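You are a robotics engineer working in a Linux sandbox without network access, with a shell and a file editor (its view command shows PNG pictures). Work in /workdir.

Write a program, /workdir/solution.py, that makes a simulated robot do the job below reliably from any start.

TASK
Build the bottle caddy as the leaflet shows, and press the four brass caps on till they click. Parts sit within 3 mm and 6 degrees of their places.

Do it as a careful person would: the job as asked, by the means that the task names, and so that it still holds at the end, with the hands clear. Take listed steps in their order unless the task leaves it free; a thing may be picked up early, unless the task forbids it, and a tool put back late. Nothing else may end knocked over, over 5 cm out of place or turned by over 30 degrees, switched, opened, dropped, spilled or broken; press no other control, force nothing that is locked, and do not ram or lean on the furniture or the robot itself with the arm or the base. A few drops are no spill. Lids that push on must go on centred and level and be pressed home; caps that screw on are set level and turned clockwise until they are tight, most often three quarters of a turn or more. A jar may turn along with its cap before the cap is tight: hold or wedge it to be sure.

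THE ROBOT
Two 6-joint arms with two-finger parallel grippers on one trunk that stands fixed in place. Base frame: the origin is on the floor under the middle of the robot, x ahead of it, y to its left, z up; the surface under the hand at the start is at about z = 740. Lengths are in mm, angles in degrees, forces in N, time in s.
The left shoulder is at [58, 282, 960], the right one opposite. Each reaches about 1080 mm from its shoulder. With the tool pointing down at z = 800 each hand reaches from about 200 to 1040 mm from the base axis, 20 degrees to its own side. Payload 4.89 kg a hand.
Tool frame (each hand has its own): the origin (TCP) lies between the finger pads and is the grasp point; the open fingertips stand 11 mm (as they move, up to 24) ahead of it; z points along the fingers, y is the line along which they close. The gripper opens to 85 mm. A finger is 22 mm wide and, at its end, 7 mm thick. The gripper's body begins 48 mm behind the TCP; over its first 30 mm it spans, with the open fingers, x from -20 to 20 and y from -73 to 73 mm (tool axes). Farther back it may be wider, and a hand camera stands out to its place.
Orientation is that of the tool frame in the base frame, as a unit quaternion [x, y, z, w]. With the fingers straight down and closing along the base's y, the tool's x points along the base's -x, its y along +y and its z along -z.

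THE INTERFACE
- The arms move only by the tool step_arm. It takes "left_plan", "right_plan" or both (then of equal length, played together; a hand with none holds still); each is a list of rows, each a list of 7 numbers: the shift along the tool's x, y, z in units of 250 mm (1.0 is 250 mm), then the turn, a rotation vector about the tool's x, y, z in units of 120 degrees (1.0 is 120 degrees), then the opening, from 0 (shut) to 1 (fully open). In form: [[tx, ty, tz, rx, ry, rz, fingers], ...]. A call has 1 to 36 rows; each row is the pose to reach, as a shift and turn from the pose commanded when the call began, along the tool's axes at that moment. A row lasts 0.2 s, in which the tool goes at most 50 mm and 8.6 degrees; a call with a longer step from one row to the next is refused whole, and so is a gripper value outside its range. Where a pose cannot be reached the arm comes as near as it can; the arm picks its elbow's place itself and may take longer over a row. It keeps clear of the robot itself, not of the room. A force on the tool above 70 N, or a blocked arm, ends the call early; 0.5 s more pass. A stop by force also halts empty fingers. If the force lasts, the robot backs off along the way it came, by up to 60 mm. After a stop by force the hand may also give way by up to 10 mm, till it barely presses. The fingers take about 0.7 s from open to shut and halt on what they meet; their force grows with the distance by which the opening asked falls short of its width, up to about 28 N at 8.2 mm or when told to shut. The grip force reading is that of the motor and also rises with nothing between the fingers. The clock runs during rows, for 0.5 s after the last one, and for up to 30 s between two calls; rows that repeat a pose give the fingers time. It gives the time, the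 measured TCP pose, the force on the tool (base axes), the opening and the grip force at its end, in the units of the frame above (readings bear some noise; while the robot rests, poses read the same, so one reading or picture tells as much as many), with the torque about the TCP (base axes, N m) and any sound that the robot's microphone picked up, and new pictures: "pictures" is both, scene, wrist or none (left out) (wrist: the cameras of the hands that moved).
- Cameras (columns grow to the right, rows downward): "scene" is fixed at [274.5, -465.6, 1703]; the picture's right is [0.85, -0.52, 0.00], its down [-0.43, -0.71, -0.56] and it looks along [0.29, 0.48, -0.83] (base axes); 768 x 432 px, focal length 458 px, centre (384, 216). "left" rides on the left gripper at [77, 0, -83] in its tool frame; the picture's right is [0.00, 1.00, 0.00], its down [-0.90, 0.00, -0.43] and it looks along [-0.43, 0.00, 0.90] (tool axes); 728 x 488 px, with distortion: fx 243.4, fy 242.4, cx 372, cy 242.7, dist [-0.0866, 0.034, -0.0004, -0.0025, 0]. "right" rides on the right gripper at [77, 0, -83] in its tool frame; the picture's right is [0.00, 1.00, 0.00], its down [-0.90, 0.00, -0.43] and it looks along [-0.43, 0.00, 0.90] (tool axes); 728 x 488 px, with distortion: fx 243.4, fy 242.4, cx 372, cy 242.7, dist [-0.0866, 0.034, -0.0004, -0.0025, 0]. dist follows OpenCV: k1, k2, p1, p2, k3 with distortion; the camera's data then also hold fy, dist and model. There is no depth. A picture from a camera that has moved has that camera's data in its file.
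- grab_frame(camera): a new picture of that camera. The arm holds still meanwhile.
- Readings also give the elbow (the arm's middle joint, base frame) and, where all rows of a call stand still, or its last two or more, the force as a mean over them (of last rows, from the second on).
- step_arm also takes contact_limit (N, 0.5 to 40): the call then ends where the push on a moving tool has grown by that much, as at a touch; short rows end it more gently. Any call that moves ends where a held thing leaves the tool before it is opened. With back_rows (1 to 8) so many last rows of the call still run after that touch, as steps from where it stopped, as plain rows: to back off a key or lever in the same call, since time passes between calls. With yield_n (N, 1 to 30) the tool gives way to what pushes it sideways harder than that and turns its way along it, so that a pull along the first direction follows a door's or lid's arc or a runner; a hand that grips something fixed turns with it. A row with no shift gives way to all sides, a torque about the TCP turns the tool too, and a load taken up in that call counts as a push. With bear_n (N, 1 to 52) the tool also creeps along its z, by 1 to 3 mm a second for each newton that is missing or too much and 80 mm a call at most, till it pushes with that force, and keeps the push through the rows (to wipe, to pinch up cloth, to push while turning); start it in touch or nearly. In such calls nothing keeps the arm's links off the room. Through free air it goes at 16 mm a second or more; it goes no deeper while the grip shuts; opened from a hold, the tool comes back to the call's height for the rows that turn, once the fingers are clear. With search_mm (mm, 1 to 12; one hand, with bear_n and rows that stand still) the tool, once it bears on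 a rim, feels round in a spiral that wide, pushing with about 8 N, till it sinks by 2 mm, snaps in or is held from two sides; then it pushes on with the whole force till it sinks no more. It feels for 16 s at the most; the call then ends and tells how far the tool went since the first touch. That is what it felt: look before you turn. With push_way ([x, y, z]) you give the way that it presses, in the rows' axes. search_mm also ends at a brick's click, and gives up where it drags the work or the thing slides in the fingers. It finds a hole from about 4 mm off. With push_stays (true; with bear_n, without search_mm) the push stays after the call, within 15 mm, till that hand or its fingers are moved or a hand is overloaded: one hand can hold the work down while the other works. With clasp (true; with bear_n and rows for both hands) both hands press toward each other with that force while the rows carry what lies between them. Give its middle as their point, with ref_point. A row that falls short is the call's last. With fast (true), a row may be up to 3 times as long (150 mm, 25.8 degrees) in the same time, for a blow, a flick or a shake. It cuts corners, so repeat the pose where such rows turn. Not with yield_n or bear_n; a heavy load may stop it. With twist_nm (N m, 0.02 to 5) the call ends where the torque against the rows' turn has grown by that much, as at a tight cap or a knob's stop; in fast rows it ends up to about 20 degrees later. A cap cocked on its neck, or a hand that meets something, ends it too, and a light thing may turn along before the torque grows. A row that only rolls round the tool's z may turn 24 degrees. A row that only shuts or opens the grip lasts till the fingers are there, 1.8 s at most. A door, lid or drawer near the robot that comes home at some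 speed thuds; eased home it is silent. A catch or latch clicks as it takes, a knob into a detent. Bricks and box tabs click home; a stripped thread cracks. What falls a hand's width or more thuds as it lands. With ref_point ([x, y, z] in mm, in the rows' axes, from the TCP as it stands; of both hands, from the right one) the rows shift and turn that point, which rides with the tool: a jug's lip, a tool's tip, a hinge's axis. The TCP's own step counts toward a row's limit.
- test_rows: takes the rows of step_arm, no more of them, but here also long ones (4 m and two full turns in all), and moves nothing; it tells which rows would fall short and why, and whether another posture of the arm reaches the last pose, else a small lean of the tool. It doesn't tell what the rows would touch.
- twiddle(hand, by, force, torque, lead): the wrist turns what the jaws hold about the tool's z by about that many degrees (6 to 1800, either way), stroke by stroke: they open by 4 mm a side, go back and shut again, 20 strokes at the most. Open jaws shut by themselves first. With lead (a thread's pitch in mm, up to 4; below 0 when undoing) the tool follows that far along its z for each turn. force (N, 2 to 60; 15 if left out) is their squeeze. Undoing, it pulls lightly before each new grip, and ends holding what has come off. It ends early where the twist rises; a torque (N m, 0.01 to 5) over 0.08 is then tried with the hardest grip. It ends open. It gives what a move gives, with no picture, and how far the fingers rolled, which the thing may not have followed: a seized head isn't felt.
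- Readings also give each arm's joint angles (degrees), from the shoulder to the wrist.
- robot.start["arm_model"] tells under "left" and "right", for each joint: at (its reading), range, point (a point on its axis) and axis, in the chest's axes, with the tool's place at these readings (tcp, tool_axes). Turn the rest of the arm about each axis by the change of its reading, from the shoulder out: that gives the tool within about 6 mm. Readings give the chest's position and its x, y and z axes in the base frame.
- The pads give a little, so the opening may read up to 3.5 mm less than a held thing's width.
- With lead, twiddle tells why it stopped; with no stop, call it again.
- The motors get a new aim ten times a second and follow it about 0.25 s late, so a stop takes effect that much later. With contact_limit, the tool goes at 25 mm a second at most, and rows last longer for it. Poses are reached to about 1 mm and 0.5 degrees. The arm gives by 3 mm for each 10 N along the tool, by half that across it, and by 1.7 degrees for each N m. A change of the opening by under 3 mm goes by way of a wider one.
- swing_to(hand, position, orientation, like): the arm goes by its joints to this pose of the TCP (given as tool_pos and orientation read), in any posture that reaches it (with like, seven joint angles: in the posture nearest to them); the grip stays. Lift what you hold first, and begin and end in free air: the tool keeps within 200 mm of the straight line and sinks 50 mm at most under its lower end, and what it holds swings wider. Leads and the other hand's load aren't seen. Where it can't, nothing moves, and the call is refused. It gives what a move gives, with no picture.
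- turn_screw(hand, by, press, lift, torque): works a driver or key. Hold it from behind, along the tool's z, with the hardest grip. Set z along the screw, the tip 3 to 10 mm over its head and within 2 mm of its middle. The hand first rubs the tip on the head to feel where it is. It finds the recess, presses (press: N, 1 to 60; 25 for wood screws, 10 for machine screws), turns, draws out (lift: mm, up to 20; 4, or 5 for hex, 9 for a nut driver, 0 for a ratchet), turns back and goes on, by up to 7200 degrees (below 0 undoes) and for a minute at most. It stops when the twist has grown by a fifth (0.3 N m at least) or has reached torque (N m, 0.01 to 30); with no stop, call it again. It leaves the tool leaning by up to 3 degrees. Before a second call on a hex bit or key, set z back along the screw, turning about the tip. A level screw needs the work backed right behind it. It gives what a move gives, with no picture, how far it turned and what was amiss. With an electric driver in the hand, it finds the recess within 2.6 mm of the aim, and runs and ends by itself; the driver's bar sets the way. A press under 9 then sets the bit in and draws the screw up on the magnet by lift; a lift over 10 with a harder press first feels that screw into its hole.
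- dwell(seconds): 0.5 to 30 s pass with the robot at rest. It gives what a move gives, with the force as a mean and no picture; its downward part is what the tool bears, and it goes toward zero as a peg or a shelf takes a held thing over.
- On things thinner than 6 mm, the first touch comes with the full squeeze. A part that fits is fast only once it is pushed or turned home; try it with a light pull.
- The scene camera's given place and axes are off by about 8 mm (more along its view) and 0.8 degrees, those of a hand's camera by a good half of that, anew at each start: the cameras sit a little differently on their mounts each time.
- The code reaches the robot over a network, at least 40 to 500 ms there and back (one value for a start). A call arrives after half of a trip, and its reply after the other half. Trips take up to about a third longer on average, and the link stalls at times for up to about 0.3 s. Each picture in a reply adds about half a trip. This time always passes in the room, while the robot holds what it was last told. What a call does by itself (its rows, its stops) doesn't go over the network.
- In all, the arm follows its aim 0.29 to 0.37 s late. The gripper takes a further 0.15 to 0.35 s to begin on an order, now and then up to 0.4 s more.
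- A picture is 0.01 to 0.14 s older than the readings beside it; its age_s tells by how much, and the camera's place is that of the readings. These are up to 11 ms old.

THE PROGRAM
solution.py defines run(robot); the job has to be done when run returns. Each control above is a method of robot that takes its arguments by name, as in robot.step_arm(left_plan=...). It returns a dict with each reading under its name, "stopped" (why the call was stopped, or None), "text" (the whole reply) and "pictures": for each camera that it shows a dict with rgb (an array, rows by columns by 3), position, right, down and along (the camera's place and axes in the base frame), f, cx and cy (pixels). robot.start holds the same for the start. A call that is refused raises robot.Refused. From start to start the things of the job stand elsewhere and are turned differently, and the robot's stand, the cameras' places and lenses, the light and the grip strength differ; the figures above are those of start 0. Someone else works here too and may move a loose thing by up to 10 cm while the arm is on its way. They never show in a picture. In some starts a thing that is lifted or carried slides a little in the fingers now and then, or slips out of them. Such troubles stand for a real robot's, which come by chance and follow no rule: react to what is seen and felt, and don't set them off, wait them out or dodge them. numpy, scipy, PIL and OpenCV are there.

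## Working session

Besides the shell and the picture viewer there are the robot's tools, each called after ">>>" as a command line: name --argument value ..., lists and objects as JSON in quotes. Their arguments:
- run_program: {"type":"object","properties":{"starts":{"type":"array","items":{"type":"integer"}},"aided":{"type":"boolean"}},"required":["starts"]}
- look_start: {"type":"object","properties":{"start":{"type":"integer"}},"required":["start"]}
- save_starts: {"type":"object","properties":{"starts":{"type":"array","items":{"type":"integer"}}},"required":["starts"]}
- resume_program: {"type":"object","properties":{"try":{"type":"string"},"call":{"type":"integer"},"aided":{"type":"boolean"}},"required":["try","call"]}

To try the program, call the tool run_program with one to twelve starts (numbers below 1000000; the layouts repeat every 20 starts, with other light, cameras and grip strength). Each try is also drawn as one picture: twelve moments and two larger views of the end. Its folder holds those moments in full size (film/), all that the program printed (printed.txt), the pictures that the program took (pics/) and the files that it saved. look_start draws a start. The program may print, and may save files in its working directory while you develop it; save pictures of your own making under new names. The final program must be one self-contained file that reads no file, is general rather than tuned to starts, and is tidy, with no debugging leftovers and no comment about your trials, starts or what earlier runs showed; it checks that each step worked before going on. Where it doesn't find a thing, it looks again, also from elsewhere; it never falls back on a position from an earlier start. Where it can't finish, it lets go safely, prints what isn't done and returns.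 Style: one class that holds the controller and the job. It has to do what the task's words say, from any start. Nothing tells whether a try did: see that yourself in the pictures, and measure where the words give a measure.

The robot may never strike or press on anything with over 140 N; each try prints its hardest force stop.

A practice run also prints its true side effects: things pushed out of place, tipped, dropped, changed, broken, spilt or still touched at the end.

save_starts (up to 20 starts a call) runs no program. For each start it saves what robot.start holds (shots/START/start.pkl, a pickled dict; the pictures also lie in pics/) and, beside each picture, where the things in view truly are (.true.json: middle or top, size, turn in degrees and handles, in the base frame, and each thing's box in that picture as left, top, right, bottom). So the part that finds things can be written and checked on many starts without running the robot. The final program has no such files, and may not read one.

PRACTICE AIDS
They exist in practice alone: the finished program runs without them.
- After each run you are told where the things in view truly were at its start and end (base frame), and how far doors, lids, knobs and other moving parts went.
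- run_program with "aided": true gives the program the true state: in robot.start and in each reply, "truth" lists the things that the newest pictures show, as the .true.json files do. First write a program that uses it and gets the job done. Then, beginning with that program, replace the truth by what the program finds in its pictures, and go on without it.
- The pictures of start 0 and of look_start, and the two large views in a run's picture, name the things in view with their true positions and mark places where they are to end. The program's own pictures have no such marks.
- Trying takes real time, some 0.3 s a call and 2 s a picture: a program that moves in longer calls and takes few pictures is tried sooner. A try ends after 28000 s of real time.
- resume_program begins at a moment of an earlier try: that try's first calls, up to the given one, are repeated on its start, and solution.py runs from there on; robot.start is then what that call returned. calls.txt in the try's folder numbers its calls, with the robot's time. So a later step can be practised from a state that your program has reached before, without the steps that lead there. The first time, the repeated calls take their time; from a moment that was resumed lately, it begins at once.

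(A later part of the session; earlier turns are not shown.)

```bash
cd /workdir && ls -la . src scratch runs && wc -l src/* && cat build.sh && cat src/a_geometry.py
```

```text
.:
total 88
drwxr-xr-x  8 agent agent  4096 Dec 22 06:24 .
drwxr-xr-x 22 root  root   4096 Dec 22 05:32 ..
-rw-r--r--  1 agent agent   140 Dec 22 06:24 build.sh
drwxr-xr-x  2 agent agent  4096 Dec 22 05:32 pics
drwxr-xr-x 13 agent agent  4096 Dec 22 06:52 runs
drwxr-xr-x  2 agent agent  4096 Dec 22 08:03 scratch
drwxr-xr-x 22 agent agent  4096 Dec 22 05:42 shots
-rw-r--r--  1 agent agent 51906 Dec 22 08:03 solution.py
drwxr-xr-x  2 agent agent  4096 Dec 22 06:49 src
drwxr-xr-x  3 agent agent  4096 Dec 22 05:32 start0

runs:
total 52
drwxr-xr-x 13 agent agent 4096 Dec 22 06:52 .
drwxr-xr-x  8 agent agent 4096 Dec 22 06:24 ..
drwxr-xr-x  4 agent agent 4096 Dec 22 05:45 002_start0
drwxr-xr-x  4 agent agent 4096 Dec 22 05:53 003_start0
drwxr-xr-x  4 agent agent 4096 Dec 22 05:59 004_start0
drwxr-xr-x  4 agent agent 4096 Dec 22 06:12 005_start0
drwxr-xr-x  4 agent agent 4096 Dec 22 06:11 005_start13
drwxr-xr-x  4 agent agent 4096 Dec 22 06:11 005_start4
drwxr-xr-x  4 agent agent 4096 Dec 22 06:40 006_start0
drwxr-xr-x  4 agent agent 4096 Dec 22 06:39 006_start15
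drwxr-xr-x  4 agent agent 4096 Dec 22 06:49 006_start2
drwxr-xr-x  4 agent agent 4096 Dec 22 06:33 006_start4
drwxr-xr-x  4 agent agent 4096 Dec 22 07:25 007_start2

scratch:
total 16204
drwxr-xr-x 2 agent agent    4096 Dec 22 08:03 .
drwxr-xr-x 8 agent agent    4096 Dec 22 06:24 ..
-rw-r--r-- 1 agent agent 1199816 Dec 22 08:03 a.png
-rw-r--r-- 1 agent agent 2397350 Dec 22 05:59 b.png
-rw-r--r-- 1 agent agent 1506661 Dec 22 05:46 c.png
-rw-r--r-- 1 agent agent    1738 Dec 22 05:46 cam.py
-rw-r--r-- 1 agent agent    1931 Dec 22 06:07 exp1.py
-rw-r--r-- 1 agent agent    3708 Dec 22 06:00 fit0.py
-rw-r--r-- 1 agent agent    3891 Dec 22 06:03 fit1.py
-rw-r--r-- 1 agent agent    3859 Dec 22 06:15 fit2.py
-rw-r--r-- 1 agent agent 1079040 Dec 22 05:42 leaf.png
-rw-r--r-- 1 agent agent    2297 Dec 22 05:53 lib0.py
-rw-r--r-- 1 agent agent     243 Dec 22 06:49 log.sh
-rw-r--r-- 1 agent agent    1245 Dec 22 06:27 m1.txt
-rw-r--r-- 1 agent agent    1264 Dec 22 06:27 m2.txt
-rw-r--r-- 1 agent agent 2297782 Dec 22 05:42 m_scene_0.png
-rw-r--r-- 1 agent agent 2284813 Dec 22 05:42 m_scene_1.png
-rw-r--r-- 1 agent agent 2216367 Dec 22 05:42 m_scene_2.png
-rw-r--r-- 1 agent agent 2289680 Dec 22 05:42 m_scene_3.png
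-rw-r--r-- 1 agent agent    1675 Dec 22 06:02 meas.py
-rw-r--r-- 1 agent agent    2742 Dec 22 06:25 mock.py
-rw-r--r-- 1 agent agent   59137 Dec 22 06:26 mock0.txt
-rw-r--r-- 1 agent agent   59190 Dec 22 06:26 mock1.txt
-rw-r--r-- 1 agent agent   60252 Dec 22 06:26 mock10.txt
-rw-r--r-- 1 agent agent   56654 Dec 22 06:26 mock11.txt
-rw-r--r-- 1 agent agent   59272 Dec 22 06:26 mock12.txt
-rw-r--r-- 1 agent agent   45960 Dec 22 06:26 mock13.txt
-rw-r--r-- 1 agent agent   59649 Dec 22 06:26 mock14.txt
-rw-r--r-- 1 agent agent   59742 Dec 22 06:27 mock15.txt
-rw-r--r-- 1 agent agent   56932 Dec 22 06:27 mock16.txt
-rw-r--r-- 1 agent agent   59625 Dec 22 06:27 mock17.txt
-rw-r--r-- 1 agent agent   59218 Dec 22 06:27 mock18.txt
-rw-r--r-- 1 agent agent   59470 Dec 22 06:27 mock19.txt
-rw-r--r-- 1 agent agent   59835 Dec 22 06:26 mock2.txt
-rw-r--r-- 1 agent agent   59974 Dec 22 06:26 mock3.txt
-rw-r--r-- 1 agent agent   58862 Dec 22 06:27 mock4.txt
-rw-r--r-- 1 agent agent   59654 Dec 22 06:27 mock5.txt
-rw-r--r-- 1 agent agent   59816 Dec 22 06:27 mock6.txt
-rw-r--r-- 1 agent agent   57014 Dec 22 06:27 mock7.txt
-rw-r--r-- 1 agent agent   59750 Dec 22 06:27 mock8.txt
-rw-r--r-- 1 agent agent   45877 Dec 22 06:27 mock9.txt
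-rw-r--r-- 1 agent agent     242 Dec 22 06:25 mockall.sh
-rw-r--r-- 1 agent agent     652 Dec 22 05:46 mont.py
-rw-r--r-- 1 agent agent    1823 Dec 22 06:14 off.py
-rw-r--r-- 1 agent agent     395 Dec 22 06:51 resume.py
-rw-r--r-- 1 agent agent    1542 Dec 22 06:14 t1.py
-rw-r--r-- 1 agent agent     827 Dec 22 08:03 t10.py
-rw-r--r-- 1 agent agent    1171 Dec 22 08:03 t11.py
-rw-r--r-- 1 agent agent     483 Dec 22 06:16 t2.py
-rw-r--r-- 1 agent agent     384 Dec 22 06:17 t3.py
-rw-r--r-- 1 agent agent     644 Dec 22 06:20 t4.py
-rw-r--r-- 1 agent agent    2853 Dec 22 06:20 t5.py
-rw-r--r-- 1 agent agent     525 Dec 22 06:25 t6.py
-rw-r--r-- 1 agent agent     185 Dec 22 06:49 t7.py
-rw-r--r-- 1 agent agent    1175 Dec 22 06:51 t8.py
-rw-r--r-- 1 agent agent     566 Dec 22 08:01 t9.py

src:
total 80
drwxr-xr-x 2 agent agent  4096 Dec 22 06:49 .
drwxr-xr-x 8 agent agent  4096 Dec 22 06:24 ..
-rw-r--r-- 1 agent agent 11782 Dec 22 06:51 a_geometry.py
-rw-r--r-- 1 agent agent  2196 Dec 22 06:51 b2_design.py
-rw-r--r-- 1 agent agent 14364 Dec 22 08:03 b_vision.py
-rw-r--r-- 1 agent agent  9897 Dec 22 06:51 c_motion.py
-rw-r--r-- 1 agent agent 13667 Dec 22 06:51 d_job.py
-rw-r--r-- 1 agent agent  1563 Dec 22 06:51 dev_aided.py
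-rw-r--r-- 1 agent agent  5228 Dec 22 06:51 dev_log.py
  300 src/a_geometry.py
   42 src/b2_design.py
  259 src/b_vision.py
  186 src/c_motion.py
  270 src/d_job.py
   30 src/dev_aided.py
   77 src/dev_log.py
 1164 total
cd /workdir/src; cat a_geometry.py b_vision.py b2_design.py c_motion.py d_job.py "$@" > ../solution.py; cd ..; python3 -c "import solution"
"""Builds the bottle caddy of the leaflet with two arms.

Every part has a known shape. It is found by fitting that shape's edges to the
pictures of the hand cameras, which are first calibrated on the caddy's base.
Poses are 4 x 4 matrices; lengths are in mm, angles in degrees, forces in N.
"""
from functools import lru_cache
from itertools import product
from types import SimpleNamespace

import cv2
import numpy as np
from scipy.ndimage import gaussian_filter1d
from scipy.spatial import ConvexHull, cKDTree
from scipy.spatial.transform import Rotation

HANDS = ("left", "right")
SQUARE = ((-1, -1), (1, -1), (1, 1), (-1, 1))


# ---------------------------------------------------------------- poses

def pose(position=(0, 0, 0), yaw=0.0, pitch=0.0, roll=0.0):
    matrix = np.eye(4)
    matrix[:3, :3] = Rotation.from_euler("ZYX", [yaw, pitch, roll], degrees=True).as_matrix()
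    matrix[:3, 3] = position
    return matrix


def nudge(delta):
    """The pose given by a shift and a rotation vector."""
    matrix = np.eye(4)
    matrix[:3, :3] = Rotation.from_rotvec(delta[3:6], degrees=True).as_matrix()
    matrix[:3, 3] = delta[:3]
    return matrix


def inverse(matrix):
    return np.linalg.inv(matrix)


def offset(start, end):
    """Shift and rotation vector from one pose to another, in the axes of the first."""
    step = inverse(start) @ end
    return np.r_[step[:3, 3], Rotation.from_matrix(step[:3, :3]).as_rotvec(degrees=True)]


def placed(matrix, points):
    return np.asarray(points, float) @ matrix[:3, :3].T + matrix[:3, 3]


def shifted(matrix, shift):
    return pose(shift) @ matrix


def raised(matrix, height):
    return pose((0, 0, height)) @ matrix


def yaw_of(matrix):
    """The turn about the vertical that is left once the tilt is taken out."""
    return np.degrees(np.arctan2(matrix[1, 0] - matrix[0, 1], matrix[0, 0] + matrix[1, 1]))


def tilt_of(matrix):
    return np.degrees(np.arccos(np.clip(matrix[2, 2], -1, 1)))


def wrapped(angle):
    return (angle + 180) % 360 - 180


def levelled(matrix):
    return pose(matrix[:3, 3], yaw_of(matrix))


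def length(vector):
    return float(np.linalg.norm(vector))


DOWN = np.diag([-1.0, 1.0, -1.0, 1.0])
MOUNT = pose((76.85, 0, -83.07), pitch=-25.44) @ pose(yaw=90)


def hand_pose(position, yaw=0.0, pitch=0.0, roll=0.0):
    """Fingers down and the camera behind them; a positive pitch points them ahead."""
    return pose(position, yaw, -pitch, roll) @ DOWN


# ---------------------------------------------------------------- shapes

def box(x, y, z):
    """Corners of a box; each side is a half width or a (from, to) pair."""
    return np.array(list(product(*[s if np.ndim(s) else (-s, s) for s in (x, y, z)])), float)


def slab(outline, half):
    """Corners of an (x, z) outline that is given a thickness along y."""
    return np.array([(x, y, z) for x, z in outline for y in (-half, half)], float)


def lathe(profile, count=48):
    """Points of a (radius, z) profile that is turned about z."""
    angles = np.linspace(0, 2 * np.pi, count, endpoint=False)
    return np.array([(r * np.cos(a), r * np.sin(a), z) for r, z in profile for a in angles])


def loop(points):
    points = np.asarray(points, float)
    return list(zip(points, np.roll(points, -1, 0)))


def rectangle(x, y, half_x, half_y, z):
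    return loop([(x + i * half_x, y + j * half_y, z) for i, j in SQUARE])


def prism(points, shift):
    """Edges of a flat outline that is swept along a shift."""
    points = np.asarray(points, float)
    return loop(points) + loop(points + shift) + [(p, p + shift) for p in points]


def board(outline, half):
    return prism([(x, -half, z) for x, z in outline], (0, 2 * half, 0))


def mirrored(half_outline):
    return half_outline + [(-x, z) for x, z in reversed(half_outline)]


def solid(corners):
    """A convex body, as its corners and the planes of its faces."""
    hull = ConvexHull(corners)
    return SimpleNamespace(corners=corners[hull.vertices], planes=np.unique(hull.equations.round(4), axis=0),
                           triangles=corners[hull.simplices])


def skin(solids, spacing):
    """Points that cover the surface of some bodies."""
    points = []
    for a, b, c in np.concatenate([body.triangles for body in solids]):
        n = int(max(length(b - a), length(c - a), length(c - b)) / spacing) + 1
        i, j = np.nonzero(np.add.outer(np.arange(n + 1), np.arange(n + 1)) <= n)
        points.append(a + np.outer(i, b - a) / n + np.outer(j, c - a) / n)
    points = np.concatenate(points)
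    first = np.unique(np.round(points / (0.6 * spacing)), axis=0, return_index=True)[1]
    return np.concatenate([points[first]] + [body.corners for body in solids])


def along_edges(edges, spacing=3.0, inset=1.5):
    """Points on edges, clear of their ends, and the edges' directions there."""
    points, directions = [np.zeros((0, 3))], [np.zeros((0, 3))]
    for a, b in edges:
        size = length(b - a)
        count = int((size - 2 * inset) / spacing) + 1
        steps = np.linspace(inset, size - inset, count) / size if count > 1 else [0.5]
        points.append(a + np.outer(steps, b - a))
        directions.append(np.tile((b - a) / size, (len(steps), 1)))
    return np.concatenate(points), np.concatenate(directions)


def shape(bodies, edges=(), rounds=(), spacing=8.0):
    """bodies hide and bump; edges, and the contours of the rounds, are what pictures show."""
    solids = [solid(np.asarray(corners, float)) for corners in bodies]
    points, directions = along_edges(edges)
    return SimpleNamespace(solids=solids, skin=skin(solids, spacing), points=points, directions=directions, rounds=rounds)


# The origin of the base is the middle of its top, that of a post the middle of its
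# shoulder, with the grooves toward +x and +y, and that of the rest the middle of the foot.
BASE_HEIGHT, POST_HEIGHT, DOWEL_TOP, TENON, RAIL_HEIGHT = 20.0, 90.0, 116.0, 13.0, 16.0
POST_X, POST_Y, DIVIDER_X, GROOVE_DEPTH = 117.0, 80.0, 38.0, 6.5
CAP_RADIUS, CAP_HEIGHT = 10.0, 19.0


def block_shape(half_x, half_y, height):
    corners = [(i * half_x, j * half_y, 0) for i, j in SQUARE]
    return shape([box(half_x, half_y, (0, height))], prism(corners, (0, 0, height)))


def base_shape():
    edges = prism([(i * 133.6, j * 96.6, 0) for i, j in SQUARE], (0, 0, -BASE_HEIGHT))
    for side in (-1, 1):
        edges += rectangle(side * DIVIDER_X, 0, 3.8, 76.9, 0)
        edges += rectangle(side * POST_X, POST_Y, 6.8, 6.8, 0) + rectangle(side * POST_X, -POST_Y, 6.8, 6.8, 0)
    return shape([box(133.6, 96.6, (-BASE_HEIGHT, 0))], edges)


def post_shape():
    section = [(-12, -12), (12, -12), (12, -3.6), (6, -3.6), (6, 3.6), (12, 3.6), (12, 12),
               (3.6, 12), (3.6, 6), (-3.6, 6), (-3.6, 12), (-12, 12)]
    edges = prism([(x, y, 0) for x, y in section], (0, 0, POST_HEIGHT))
    edges += [(np.array([x, y, 0.0]), np.array([x, y, 2 - TENON])) for x in (-6, 6) for y in (-6, 6)]
    edges += rectangle(0, 0, 4, 4, -TENON)
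    dowel = [(4, POST_HEIGHT), (4, DOWEL_TOP - 1.5), (2.8, DOWEL_TOP)]
    tenon = np.r_[box(6, 6, (2 - TENON, 0)), box(4, 4, (-TENON, 0))]
    return shape([box(12, 12, (0, POST_HEIGHT)), lathe(dowel, 8), tenon], edges, [lathe(dowel)])


def panel_shape(half, height, notch=()):
    return shape([box(half, 3, (0, height))], board(mirrored([(half, 0), (half, height), *notch]), 3))


def handle_shape():
    upper = [(101, 89), (63, 188), (52, 200)]
    outline = mirrored([(34.5, 0), (34.5, 35), (41.5, 35), (41.5, 0), (113, 0), (113, 89), *upper])
    hole = mirrored([(38, 151), (43, 156), (43, 172), (38, 177)])
    return shape([box(113, 4.5, (0, 89)), slab(mirrored(upper), 4.5)], board(outline, 4.5) + board(hole, 4.5))


def rail_shape(span, lap_below):
    """A rail whose ends are half as high as its middle, with a hole in each."""
    low, high = (0, 8) if lap_below else (8, 16)
    side = ([(span + 12, 0), (span + 12, 8), (span - 12.5, 8), (span - 12.5, 16)] if lap_below else
            [(span - 12.5, 0), (span - 12.5, 8), (span + 12, 8), (span + 12, 16)])
    edges = board(mirrored(side), 12)
    for x, z in product((-span, span), (low, high)):
        edges += loop(lathe([(4.6, z)], 16) + (x, 0, 0))
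    return shape([box(span - 12.5, 12, (0, 16)), box(span + 12, 12, (low, high))], edges)


def cap_shape():
    dome = [(CAP_RADIUS * np.cos(a), CAP_HEIGHT - 8 + 8 * np.sin(a)) for a in np.linspace(0, 1.45, 7)]
    profile = [(CAP_RADIUS, 0)] + dome
    return shape([lathe(profile[:2] + profile[4::3], 10)], rounds=[lathe(profile)])


SHAPES = {
    "base": base_shape(),
    "divider": panel_shape(76, 77, [(5, 77), (5, 41)]),
    "post": post_shape(),
    "long side": panel_shape(110, 89),
    "short side": panel_shape(73, 89),
    "handle": handle_shape(),
    "long rail": rail_shape(POST_X, True),
    "short rail": rail_shape(POST_Y, False),
    "cap": cap_shape(),
    "rack": block_shape(50, 131, 31),
    "stand": block_shape(115, 18, 20),
    "leaflet": shape([slab([(0, 0), (155, 268), (200, 0)], 215)]),
}


def finger_tip(width):
    """How far the fingertips stand ahead of the TCP at an opening."""
    return np.sqrt(57.15 ** 2 - (width / 2 - 5) ** 2) - 33


@lru_cache(maxsize=None)
def gripper_shape(width):
    """The hand in its tool frame; its last body is the camera."""
    inner, tip = width / 2, finger_tip(width)
    elbow = (61 + 12 * (width / 85) ** 2, -64 - 14 * width / 85)
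    bodies = [box(16, 24, (-97, -48)), lathe([(39, -95), (39, -170), (46, -172), (46, -290)], 12),
              box((-56, -28), 20, (-126, -80))]
    for side in (-1, 1):
        link = [(14, inner, tip - 38), (14, inner + 14, tip - 38), (14, inner + 27, tip - 45),
                (14, *elbow), (14, elbow[0], elbow[1] - 12), (20, inner + 3, tip - 62), (20, 7, -88), (20, 30, -100)]
        bodies.append(np.r_[box(11, (inner, inner + 7), (tip - 38, tip)),
                            box(11, (inner, inner + 13), (tip - 38, tip - 6))] * (1, side, 1))
        bodies.append([(i * x, side * y, z) for x, y, z in link for i in (-1, 1)])
    bodies.append(slab([(38, -128), (70, -88), (90, -68), (104, -68), (120, -150), (38, -150)], 21))
    return shape(bodies, spacing=6.0)


def bodies_of(form, matrix):
    """The bodies of a shape, put at a pose."""
    back = inverse(matrix)
    return [SimpleNamespace(corners=placed(matrix, body.corners), planes=body.planes @ back) for body in form.solids]


def gap(points, bodies, most=40.0):
    """The least distance from points to bodies, negative inside; no more than most."""
    low, high = points.min(0) - most, points.max(0) + most
    least = most
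    for body in bodies:
        start, end = body.corners.min(0), body.corners.max(0)
        if (start < high).all() and (end > low).all():
            near = points[((points > start - most) & (points < end + most)).all(1)]
            if len(near):
                by_planes = (near @ body.planes[:, :3].T + body.planes[:, 3]).max(1)
                by_bounds = np.linalg.norm(np.maximum(0, np.maximum(start - near, near - end)), axis=1)
                least = min(least, np.where(by_bounds > 0, np.maximum(by_planes, by_bounds), by_planes).min())
    return least


def hidden(eye, points, bodies, margin):
    """Which points lie behind the bodies, grown by a margin, as seen from the eye."""
    covered = np.zeros(len(points), bool)
    rays = points - eye
    for body in bodies:
        room = margin - (body.planes[:, :3] @ eye + body.planes[:, 3])
        rate = rays @ body.planes[:, :3].T
        rate[np.abs(rate) < 1e-9] = 1e-9
        share = room / rate
        enter = np.where(rate < 0, share, 0).max(1)
        leave = np.where(rate > 0, share, 1).min(1)
        covered |= np.maximum(enter, 0) < np.minimum(leave, 1)
    return covered
```

```bash
cd /workdir && cat src/b_vision.py src/b2_design.py
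```

```text
# ---------------------------------------------------------------- pictures

CELL = 2.0
LINEAR = ((np.arange(256) / 255) ** 2.2).astype(np.float32)


def project(view, points, camera=None):
    """Pixels of points, and which of them lie inside the picture."""
    camera = view.camera if camera is None else camera
    local = (points - camera[:3, 3]) @ camera[:3, :3]
    depth = np.maximum(local[..., 2], 1e-3)
    x, y = np.clip(local[..., 0] / depth, -3, 3), np.clip(local[..., 1] / depth, -3, 3)
    k1, k2, p1, p2, k3 = view.dist
    r = x * x + y * y
    radial = 1 + r * (k1 + r * (k2 + r * k3))
    u = (x * radial + 2 * p1 * x * y + p2 * (r + 2 * x * x)) * view.focal[0] + view.centre[0]
    v = (y * radial + p1 * (r + 2 * y * y) + 2 * p2 * x * y) * view.focal[1] + view.centre[1]
    rows, columns = view.rgb.shape[:2]
    return np.stack([u, v], -1), (local[..., 2] > 20) & (u > 5) & (u < columns - 6) & (v > 5) & (v < rows - 6)


def sample(image, pixels):
    pixels = pixels.astype(np.float32)
    return cv2.remap(image, pixels[..., 0], pixels[..., 1], cv2.INTER_LINEAR, borderMode=cv2.BORDER_REPLICATE)


def contour(view, cloud):
    """Points and directions along the silhouette of a convex cloud."""
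    local = placed(inverse(view.camera), cloud)
    if local[:, 2].min() < 20:
        return np.zeros((0, 3)), np.zeros((0, 3))
    ring = cloud[ConvexHull(local[:, :2] / local[:, 2:], qhull_options="QJ").vertices]
    points, directions = along_edges(loop(ring), 1.5, 0.75)
    first = np.unique(np.round(points / 1.2), axis=0, return_index=True)[1]
    return points[first], directions[first]


def visible_edges(view, form, matrix, others):
    """Edge points of a shape that a view can show: their places, pixels and normals."""
    pieces = [(placed(matrix, form.points), form.directions @ matrix[:3, :3].T)]
    pieces += [contour(view, placed(matrix, cloud)) for cloud in form.rounds]
    points, directions = (np.concatenate(column) for column in zip(*pieces))
    keep = project(view, points)[1]
    eye = view.camera[:3, 3]
    for bodies, margin in ((bodies_of(form, matrix), -0.25), (view.hands, 1.5), (others, 0.8)):
        keep[keep] = ~hidden(eye, points[keep], bodies, margin)
    points, directions = points[keep], directions[keep]
    pixels = project(view, points)[0]
    tangents = project(view, points + directions)[0] - pixels
    scale = np.linalg.norm(tangents, axis=1)
    normals = tangents[:, ::-1] * (-1, 1) / np.maximum(scale, 1e-6)[:, None]
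    # Edges that run side by side within the blur cannot be told apart.
    i, j = cKDTree(pixels).query_pairs(6.0, output_type="ndarray").T
    apart = np.abs(((pixels[j] - pixels[i]) * normals[i]).sum(1))
    twins = (np.abs((normals[i] * normals[j]).sum(1)) > 0.95) & (apart > 1.0) & (apart < 3.2)
    keep = scale > 0.2
    keep[i[twins]] = keep[j[twins]] = False
    return SimpleNamespace(points=points[keep], pixels=pixels[keep], normals=normals[keep],
                           weights=np.minimum(1, scale[keep] * 1.5))


def steepness(view, edges, reach):
    """How fast the light changes across each edge point, every half pixel to either side,
    and the same as a contrast. A lens blurs light, so edges are placed in linear values."""
    steps = np.arange(-reach - 2, reach + 2.1, 0.5)
    across = edges.pixels[:, None] + steps[:, None] * edges.normals[:, None]
    sideways = (edges.normals[:, ::-1] * (1, -1))[:, None]
    light = LINEAR[view.rgb]
    colours = sum(sample(light, across + k * sideways) for k in (-1.2, 0, 1.2)) / 3
    change = 2 * np.linalg.norm(gaussian_filter1d(colours, 1.6, axis=1, order=1), axis=2)
    return steps, change, 50 * change / (0.012 + gaussian_filter1d(colours.mean(2), 4, axis=1))


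def nearest_edge(steps, change, steep, reach):
    """For each profile, where its best edge within reach lies, and how distinct that is (0 to 1)."""
    peaks = np.zeros(change.shape, bool)
    peaks[:, 1:-1] = (change[:, 1:-1] >= change[:, :-2]) & (change[:, 1:-1] > change[:, 2:])
    merit = peaks * (np.abs(steps) <= reach) * np.minimum(steep, 30) * np.exp(-0.5 * (steps / reach) ** 2)
    rows, best = np.arange(len(steep)), merit.argmax(1).clip(1, len(steps) - 2)
    before, top, after = (change[rows, best + k] for k in (-1, 0, 1))
    place = steps[best] + np.clip(0.25 * (before - after) / np.minimum(before - 2 * top + after, -1e-9), -0.3, 0.3)
    return place, np.clip((steep[rows, best] - 3) / 10, 0, 1) * (merit[rows, best] > 0)


def leverage(view, edges, pivot):
    """Pixels by which each edge point moves across its edge, for each mm and degree about a pivot."""
    local = placed(inverse(pivot), edges.points)
    moved = [project(view, placed(pivot @ nudge(0.05 * axis), local))[0] for axis in np.eye(6)]
    return np.stack([((pixels - edges.pixels) * edges.normals).sum(1) / 0.05 for pixels in moved], 1)


def robust_step(levers, errors, weights, prior, pull, scale):
    """A least squares step that disregards outliers, and the information that it rests on."""
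    step = np.zeros(levers.shape[1])
    for _ in range(6):
        trust = weights / (1 + ((errors - levers @ step) / scale) ** 2)
        information = levers.T @ (levers * trust[:, None]) + np.diag(prior)
        step = np.linalg.solve(information, levers.T @ (trust * errors) + prior * pull)
    return step, information


def best_shift(levers, steep, weights, centre, spread):
    """The change of pose, within twice its spread, that lays most edge points on edges."""
    merit = np.minimum(steep / 20, 1)
    merit = (merit - 0.6 * gaussian_filter1d(merit, 7, axis=1)) * weights[:, None]
    random = np.random.default_rng(0)
    rows, middle = np.arange(len(merit)), merit.shape[1] // 2
    tries = np.r_[[np.zeros(6)], centre + random.uniform(-2, 2, (3000, 6)) * spread]
    for share in (0.25, 0.1, 0.04, 0.0):
        columns = np.clip(np.rint(2 * tries @ levers.T).astype(int) + middle, 0, 2 * middle)
        scores = merit[rows, columns].sum(1) * np.exp(-0.015 * (((tries - centre) / spread) ** 2).sum(1))
        best = tries[np.argsort(-scores)[:30]]
        tries = np.r_[best, best.repeat(20, 0) + random.normal(0, share, (600, 6)) * spread]
    return best[0]


def fit(views, form, guess, spread, others=(), pivot=None):
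    """Fits a shape's pose to the edges in some views.

    spread says how far off the guess may be, in shifts and turns about the pivot (else about the
    guess). The result has the pose, its uncertainty, how many edge points should show, and the
    share of them that do.
    """
    pivot = guess if pivot is None else pivot
    spread = np.maximum(np.asarray(spread, float), 1e-3)
    rest, delta = inverse(pivot) @ guess, np.zeros(6)
    for stage in ("wide", "wide", 2.5, 1.5, 1.5):
        frame = pivot @ nudge(delta)
        seen = [(view, visible_edges(view, form, frame @ rest, others)) for view in views]
        seen = [(view, edges) for view, edges in seen if len(edges.points)]
        if sum(len(edges.points) for _, edges in seen) < 8:
            return SimpleNamespace(pose=guess, error=spread, count=0, support=0.0)
        levers = np.concatenate([leverage(view, edges, frame) for view, edges in seen])
        weights = np.concatenate([edges.weights for _, edges in seen])
        reach = stage
        if stage == "wide":
            reach = int(np.clip(2 * np.percentile(np.linalg.norm(levers * spread, axis=1), 90), 3, 40))
        profiles = [steepness(view, edges, reach) for view, edges in seen]
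        steps, change, steep = profiles[0][0], *(np.concatenate([each[k] for each in profiles]) for k in (1, 2))
        if stage == "wide":
            some = slice(None, None, len(steep) // 700 + 1)
            step = best_shift(levers[some], steep[some], weights[some], -delta, spread)
        else:
            errors, clear = nearest_edge(steps, change, steep, reach)
            step, information = robust_step(levers, errors, 0.5 * weights * clear, spread ** -2, -delta, 0.5)
        delta = offset(pivot, frame @ nudge(step))
    support = (weights * np.minimum(1, 2 * clear) * (np.abs(errors - levers @ step) < 0.9)).sum() / weights.sum()
    return SimpleNamespace(pose=pivot @ nudge(delta) @ rest, error=np.sqrt(np.diag(np.linalg.inv(information))),
                           count=weights.sum(), support=support)


def calibrate(views, base, others=()):
    """Finds how a camera sits on its hand, and the base's pose, from views of the base."""
    change = np.zeros(10)
    prior = np.array([4, 4, 5, 0.6, 0.6, 0.6, 20, 20, 10, 10.0]) ** -2
    for reach in (14, 9, 6, 4, 2.5, 1.5, 1.5):
        mount, matrix = MOUNT @ nudge(change[:6]), base @ pose(change[6:9], change[9])
        rows = []
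        for view in views:
            view.camera = view.tool @ mount
            edges = visible_edges(view, SHAPES["base"], matrix, others)
            if len(edges.points):
                errors, clear = nearest_edge(*steepness(view, edges, reach), reach)
                levers = np.c_[-leverage(view, edges, view.camera), leverage(view, edges, matrix)[:, [0, 1, 2, 5]]]
                rows.append((levers, errors, edges.weights * clear, edges.weights))
        levers, errors, trust, weights = (np.concatenate(column) for column in zip(*rows))
        step = robust_step(levers, errors, 0.5 * trust, prior, -change, max(0.4, reach / 5))[0]
        change += step
    support = (trust * (np.abs(errors - levers @ step) < 0.7)).sum() / weights.sum()
    return SimpleNamespace(mount=MOUNT @ nudge(change[:6]), pose=base @ pose(change[6:9], change[9]), support=support)


def from_above(view, area, height, others=()):
    """A view redrawn as a map of a level plane, rows along x, and where that map holds."""
    x, y = np.meshgrid(np.arange(*area[0], CELL), np.arange(*area[1], CELL), indexing="ij")
    points = np.stack([x, y, np.full(x.shape, height)], -1)
    pixels, known = project(view, points)
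    coarse = points[::3, ::3]
    eye = view.camera[:3, 3]
    covered = hidden(eye, coarse.reshape(-1, 3), view.hands, 4) | hidden(eye, coarse.reshape(-1, 3), others, 2)
    covered = cv2.dilate(covered.reshape(coarse.shape[:2]).astype(np.uint8), np.ones((2, 2), np.uint8), anchor=(0, 0))
    known &= covered.repeat(3, 0).repeat(3, 1)[:x.shape[0], :x.shape[1]] == 0
    known &= np.linalg.norm(points - eye, axis=-1) < 2.2 * (eye[2] - height)
    return sample(view.rgb, pixels).astype(np.float32), known



def tint_map(views, area, height, others=(), channel=0):
    """How much redder (channel 0) or greener (1) than blue each spot of a level plane is, in the view that
    shows it least so: the table is grey, and what stands on that spot looks tinted from everywhere."""
    layers = []
    for view in views:
        colours, known = from_above(view, area, height, others)
        layers.append(np.where(known, (colours[..., channel] - colours[..., 2]) / (colours.sum(2) + 30), np.inf))
    tint = np.min(layers, 0)
    known = np.isfinite(tint)
    grey = np.percentile(tint[known], 30) if known.any() else 0
    return np.where(known, tint - grey, 0).astype(np.float32)


def peaks(scores, count, apart):
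    """The cells with the best scores, some way apart."""
    scores, cells = scores.copy(), []
    for _ in range(count):
        cells.append(np.unravel_index(scores.argmax(), scores.shape))
        cv2.circle(scores, (int(cells[-1][1]), int(cells[-1][0])), int(apart / CELL), -1, -1)
    return cells


def rectangles(tint, area, size, count):
    """The likeliest places and turns of a tinted rectangle with grey all round it."""
    long, wide = (max(1, int(side / CELL / 2)) for side in size)
    rows, columns = tint.shape
    span = int(np.hypot(rows, columns)) + 1
    best, best_yaw = np.full(tint.shape, -1, np.float32), np.zeros(tint.shape)
    for yaw in range(0, 180, 3):
        turn = cv2.getRotationMatrix2D((columns / 2, rows / 2), -yaw, 1)
        turn[:, 2] += ((span - columns) / 2, (span - rows) / 2)
        turned = cv2.warpAffine(np.clip(tint, 0, 0.2), turn, (span, span))

        def patches(half_long, half_wide, *offsets):
            means = cv2.blur(turned, (2 * half_wide + 1, 2 * half_long + 1))
            return [np.roll(means, shift, (0, 1)) for shift in offsets]

        piece, inner = long // 5 + 1, max(1, wide - 2)
        inside = patches(piece, inner, *[(k, 0) for k in np.linspace(piece + 2 - long, long - piece - 2, 5).astype(int)])
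        around = patches(long, 2, (0, -wide - 5), (0, wide + 5)) + patches(2, inner, (-long - 5, 0), (long + 5, 0))
        scores = (np.min(inside, 0) + np.mean(inside, 0)) / 2 - np.mean(around, 0)
        scores = cv2.warpAffine(scores, turn, (columns, rows), flags=cv2.WARP_INVERSE_MAP | cv2.INTER_LINEAR)
        best_yaw[scores > best] = yaw
        best = np.maximum(best, scores)
    return [(area[0][0] + CELL * i, area[1][0] + CELL * j, best_yaw[i, j], best[i, j])
            for i, j in peaks(best, count, 20)]


def discs(tint, area, radius, count):
    """The likeliest places of a tinted disc with grey all round it."""
    distance = CELL * np.hypot(*np.mgrid[-12:13, -12:13])
    inside, around = distance < radius - 2, (distance > radius + 5) & (distance < radius + 12)
    scores = cv2.filter2D(tint, -1, (inside / inside.sum() - around / around.sum()).astype(np.float32))
    return [(area[0][0] + CELL * i, area[1][0] + CELL * j, 0, scores[i, j]) for i, j in peaks(scores, count, 20)]


def white_sheet(views, area, height):
    """The near edge of the largest white patch on the table, as its middle; None if there is none."""
    layers = []
    for view in views:
        colours, known = from_above(view, area, height)
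        if known.sum() > 5000:
            layers.append(np.where(known, colours.min(2) / np.median(colours.min(2)[known]), np.nan))
    white = (np.ma.median(np.ma.masked_invalid(layers), 0).filled(0) > 1.35).astype(np.uint8)
    white = cv2.morphologyEx(white, cv2.MORPH_CLOSE, np.ones((9, 9), np.uint8))
    count, labels, sizes, _ = cv2.connectedComponentsWithStats(cv2.morphologyEx(white, cv2.MORPH_OPEN, np.ones((5, 5), np.uint8)))
    if count < 2 or sizes[1:, 4].max() < 1500:
        return None
    rows, columns = np.nonzero(labels == 1 + sizes[1:, 4].argmax())
    near = columns[rows < rows.min() + 50 / CELL]
    return area[0][0] + CELL * rows.min(), area[1][0] + CELL * (near.min() + near.max()) / 2


# ---------------------------------------------------------------- the leaflet's design

TABLE = 740.0
RACK_PITCH, RACK_FLOOR, STAND_PITCH = 37.0, 10.0, 60.0
CORNERS = [(i * POST_X, j * POST_Y) for i, j in SQUARE]

# The steps in their order, and where on the base the parts of each go.
SEATS = {
    "divider": [pose((side * DIVIDER_X, 0, -GROOVE_DEPTH), 90) for side in (-1, 1)],
    "post": [pose((x, y, 0), 90 * k) for k, (x, y) in enumerate(CORNERS)],
    "long side": [pose((0, side * POST_Y, 0)) for side in (-1, 1)],
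    "short side": [pose((side * POST_X, 0, 0), 90) for side in (-1, 1)],
    "handle": [pose()],
    "long rail": [pose((0, side * POST_Y, POST_HEIGHT)) for side in (-1, 1)],
    "short rail": [pose((side * POST_X, 0, POST_HEIGHT), 90) for side in (-1, 1)],
    "cap": [pose((x, y, POST_HEIGHT + RAIL_HEIGHT)) for x, y in CORNERS],
}


def handling(thickness, place, height, entry, turns=(0, 180), symmetry=(0, 180)):
    """How a kind of part is held and fitted. place lies along the part, from its middle toward the
    camera; entry is the height over its seat at which it meets its hole, groove or pin."""
    grasps = [pose(yaw=turn) @ hand_pose((-place, 0, height)) for turn in turns]
    return SimpleNamespace(thickness=thickness, grasps=grasps, entry=entry, symmetry=symmetry)


AROUND = tuple(range(0, 360, 30))
HANDLING = {
    "divider": handling(6, 0, 79, GROOVE_DEPTH),
    "post": handling(24, 0, 80, TENON, turns=(0, 90, 180, 270), symmetry=[0]),
    "long side": handling(6, 10, 84, POST_HEIGHT),
    "short side": handling(6, 0, 84, POST_HEIGHT),
    "handle": handling(9, 0, 192, 89),
    "long rail": handling(24, 15, 26.5, DOWEL_TOP - POST_HEIGHT),
    "short rail": handling(24, 32, 26.5, DOWEL_TOP - POST_HEIGHT - 8),
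    "cap": handling(20, 0, 26.5, DOWEL_TOP - POST_HEIGHT - RAIL_HEIGHT, turns=AROUND, symmetry=AROUND),
}
END_GRASPS = [pose(yaw=turn) @ hand_pose((-100 * end, 0, 84), pitch=45 * end) for turn in (0, 180) for end in (-1, 1)]
PARKED = {"left": hand_pose((420, 520, 1050)), "right": hand_pose((420, -520, 1050))}
SURVEY = {"left": [(520, 130), (680, 380), (470, 470)], "right": [(720, -380), (700, -90), (440, -90), (440, -380)]}
```

```bash
cd /workdir && cat src/c_motion.py
```

```text
class CaddyBuilder:
    """Holds the controller of both arms and the job."""

    def __init__(self, robot):
        self.robot = robot
        self.reply = robot.start
        self.tool, self.width, self.force, self.torque, self.aim, self.opening = {}, {}, {}, {}, {}, {}
        self.mount = {hand: MOUNT for hand in HANDS}
        self.shoulder = {hand: np.add(robot.start["arm_model"][hand]["point"][0], robot.start["chest position"])
                         for hand in HANDS}
        self.twists = {hand: [] for hand in HANDS}
        self.things = []
        self.load = {hand: None for hand in HANDS}
        self.read(robot.start)
        for hand in HANDS:
            self.aim[hand], self.opening[hand] = self.tool[hand], min(85.0, self.width[hand])

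    # ------------------------------------------------------------ controller

    def read(self, reply):
        self.reply = reply
        for hand in HANDS:
            self.tool[hand] = pose(reply[f"{hand}_tool_pos"])
            self.tool[hand][:3, :3] = Rotation.from_quat(reply[f"{hand}_orientation"]).as_matrix()
            self.width[hand] = reply[f"{hand}_gripper_width"]
            self.force[hand] = np.array(reply.get(f"{hand}_mean force", reply[f"{hand}_force"]))
            self.torque[hand] = np.array(reply[f"{hand}_wrist_torque"])
            if self.load[hand]:
                self.load[hand].pose = self.tool[hand] @ self.load[hand].grip

    def view_of(self, hand, picture):
        """A picture with its camera's pose. The tool's reading gives the place; the camera's
        own data give the axes more finely, once their slight steady error is taken out."""
        axes = Rotation.from_matrix(np.c_[picture["right"], picture["down"], picture["along"]] @ MOUNT[:3, :3].T)
        self.twists[hand].append((Rotation.from_matrix(self.tool[hand][:3, :3]) * axes.inv()).as_rotvec())
        tool = self.tool[hand].copy()
        tool[:3, :3] = (Rotation.from_rotvec(np.mean(self.twists[hand][-12:], 0)) * axes).as_matrix()
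        self.tool[hand] = tool
        other = HANDS[hand == "left"]
        hands = bodies_of(gripper_shape(round(self.width[hand])), tool)[:-1]
        hands += bodies_of(gripper_shape(round(self.width[other])), self.tool[other])
        load = self.load[hand]
        return SimpleNamespace(hand=hand, rgb=picture["rgb"], tool=tool, camera=tool @ self.mount[hand], fingers=hands,
                               hands=hands + (bodies_of(load.form, tool @ load.grip) if load else []),
                               focal=(picture["f"], picture.get("fy", picture["f"])),
                               centre=(picture["cx"] - 0.5, picture["cy"] - 0.5), dist=picture.get("dist", np.zeros(5)))

    def look(self, hand):
        return self.view_of(hand, self.robot.grab_frame(camera=hand)["pictures"][hand])

    def heading(self, hand, tool):
        """The direction of the arm's plane when the tool is at a pose."""
        x, y, _ = placed(tool, (0, 0, -242)) - self.shoulder[hand]
        side = 1 if hand == "left" else -1
        return np.degrees(np.arctan2(y, x) + side * np.arcsin(min(1, 134 / np.hypot(x, y))))

    def wrist_turn(self, hand, tool):
        return wrapped(yaw_of(tool @ DOWN) - self.heading(hand, tool))

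    def spare_reach(self, hand, tool):
        """How much farther the arm could stretch at a pose; negative where it cannot get there."""
        heading = np.radians(self.heading(hand, tool))
        across = np.array([-np.sin(heading), np.cos(heading), 0])
        link = np.cross(tool[:3, 2], across)
        wrist = placed(tool, (0, 0, -242)) - 100 * link / max(length(link), 1e-6) - self.shoulder[hand]
        stretch = length(wrist - across * (wrist @ across))
        return min(808 - stretch, stretch - 220, 10 * (168 - abs(self.wrist_turn(hand, tool))))

    def line(self, hand, start, end, step=45.0, turn=8.0):
        """Poses along a straight line; the wrist turns the way that its range allows."""
        yaws = [yaw_of(end_pose @ DOWN) for end_pose in (start, end)]
        leans = [pose(yaw=-yaw) @ end_pose for yaw, end_pose in zip(yaws, (start, end))]
        swing = (self.wrist_turn(hand, end) - self.wrist_turn(hand, start)
                 + wrapped(self.heading(hand, end) - self.heading(hand, start)))
        lean, shift = offset(*leans) * (0, 0, 0, 1, 1, 1), end[:3, 3] - start[:3, 3]
        count = int(max(length(shift) / step, (abs(swing) + length(lean)) / turn)) + 1
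        poses = []
        for share in np.arange(1, count + 1) / count:
            poses.append(pose(yaw=yaws[0] + share * swing) @ leans[0] @ nudge(share * lean))
            poses[-1][:3, 3] = start[:3, 3] + share * shift
        return poses

    def play(self, hand, poses, opening=None, **options):
        """Sends poses as rows. Returns why the arm was stopped, or None."""
        if opening is not None:
            self.opening[hand] = opening
        poses = list(poses)
        while poses:
            steps = [offset(self.aim[hand], target) for target in poses[:36]]
            count = next((i for i, step in enumerate(steps) if length(step[3:]) > 170), len(steps))
            rows = [[*map(float, step[:3] / 250), *map(float, step[3:] / 120), float(self.opening[hand] / 85)]
                    for step in steps[:count]]
            self.read(self.robot.step_arm(**{f"{hand}_plan": rows}, pictures="none", **options))
            self.aim[hand], poses = poses[count - 1], poses[count:]
            miss = offset(self.aim[hand], self.tool[hand])
            slack = 6 + 0.4 * length(self.force[hand])
            if self.reply["stopped"] or (not poses and (length(miss[:3]) > slack or length(miss[3:]) > slack)):
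                self.aim[hand] = self.tool[hand]
                return self.reply["stopped"] or "the pose was not reached"
        return None

    def move(self, hand, *targets, opening=None, step=45.0, turn=8.0, rest=1, **options):
        poses = []
        for target in targets:
            poses += self.line(hand, poses[-1] if poses else self.aim[hand], target, step, turn)
        return self.play(hand, poses + poses[-1:] * rest, opening, **options)

    def grip(self, hand, opening):
        return self.play(hand, [self.aim[hand]] * 2, opening)


    def settle(self, hand, target):
        """Moves to a pose. The arm's error changes from spot to spot, so only half of it is taken out."""
        self.move(hand, target)
        error = self.tool[hand][:3, 3] - target[:3, 3]
        if length(error[:2]) > 0.8:
            self.move(hand, shifted(self.aim[hand], -0.5 * error))

    # ------------------------------------------------------------ getting about

    def add(self, kind, matrix):
        thing = SimpleNamespace(number=len(self.things), kind=kind, form=SHAPES[kind], pose=matrix, grip=None, seat=None)
        self.things.append(thing)
        return thing

    def obstacles(self, *skipped):
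        return [body for thing in self.things if thing.grip is None and thing not in skipped
                for body in bodies_of(thing.form, thing.pose)]

    def room(self, hand, tool, bodies):
        """The gap between some bodies or the table, and the hand with its load at a pose."""
        points = gripper_shape(round(max(self.opening[hand], self.width[hand]))).skin
        if self.load[hand]:
            points = np.r_[points, placed(self.load[hand].grip, self.load[hand].form.skin)]
        points = placed(tool, points)
        return min(gap(points, bodies), points[:, 2].min() - TABLE)

    def within_reach(self, hand, tool, spare=3.0):
        """The pose, drawn toward the shoulder as far as it takes for the arm to get there."""
        inward = (self.shoulder[hand] - tool[:3, 3]) * (1, 1, 0)
        for distance in range(0, 200, 5):
            nearer = shifted(tool, inward * distance / length(inward))
            if self.spare_reach(hand, nearer) >= spare:
                return nearer
        return tool

    def route(self, hand, target):
        """Stops on a free way to a pose: straight there, or up, across and down. None if there is none."""
        start, bodies = self.aim[hand], self.obstacles()

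        def free(a, b, margin):
            poses = self.line(hand, a, b, 18, 8)
            return (all(self.spare_reach(hand, tool) > -4 for tool in poses)
                    and all(self.room(hand, tool, bodies) >= margin for tool in poses))

        if free(start, target, 18):
            return [target]
        ends = [min(4, self.room(hand, tool, bodies)) - 2 for tool in (start, target)]
        for upright, height in product((False, True), np.arange(max(start[2, 3], target[2, 3]), 1200, 20)):
            up, over = (raised(levelled(tool @ DOWN) @ DOWN if upright else tool, height - tool[2, 3])
                        for tool in (start, target))
            up, over = self.within_reach(hand, up, 0), self.within_reach(hand, over, 0)
            if free(up, over, 18) and free(start, up, ends[0]) and free(over, target, ends[1]):
                return [up, over, target]
        return None

    def travel(self, hand, target, opening=None):
        """Goes to a pose by a free way. Tells whether the hand got there."""
        stops = self.route(hand, target)
        if stops is None:
            return False
        poses = []
        for stop in stops:
            here = poses[-1] if poses else self.aim[hand]
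            if length(offset(here, stop)) > 0.5 or stop is target:
                poses += self.line(hand, here, stop, 40) + [stop]
        if self.play(hand, poses):
            return False
        return opening is None or abs(opening - self.opening[hand]) < 1 or not self.grip(hand, opening)

    def take_turn(self, hand):
        """Gets the other hand out of the way."""
        other = HANDS[hand == "left"]
        if length(offset(self.aim[other], PARKED[other])) > 10:
            self.travel(other, PARKED[other])
```

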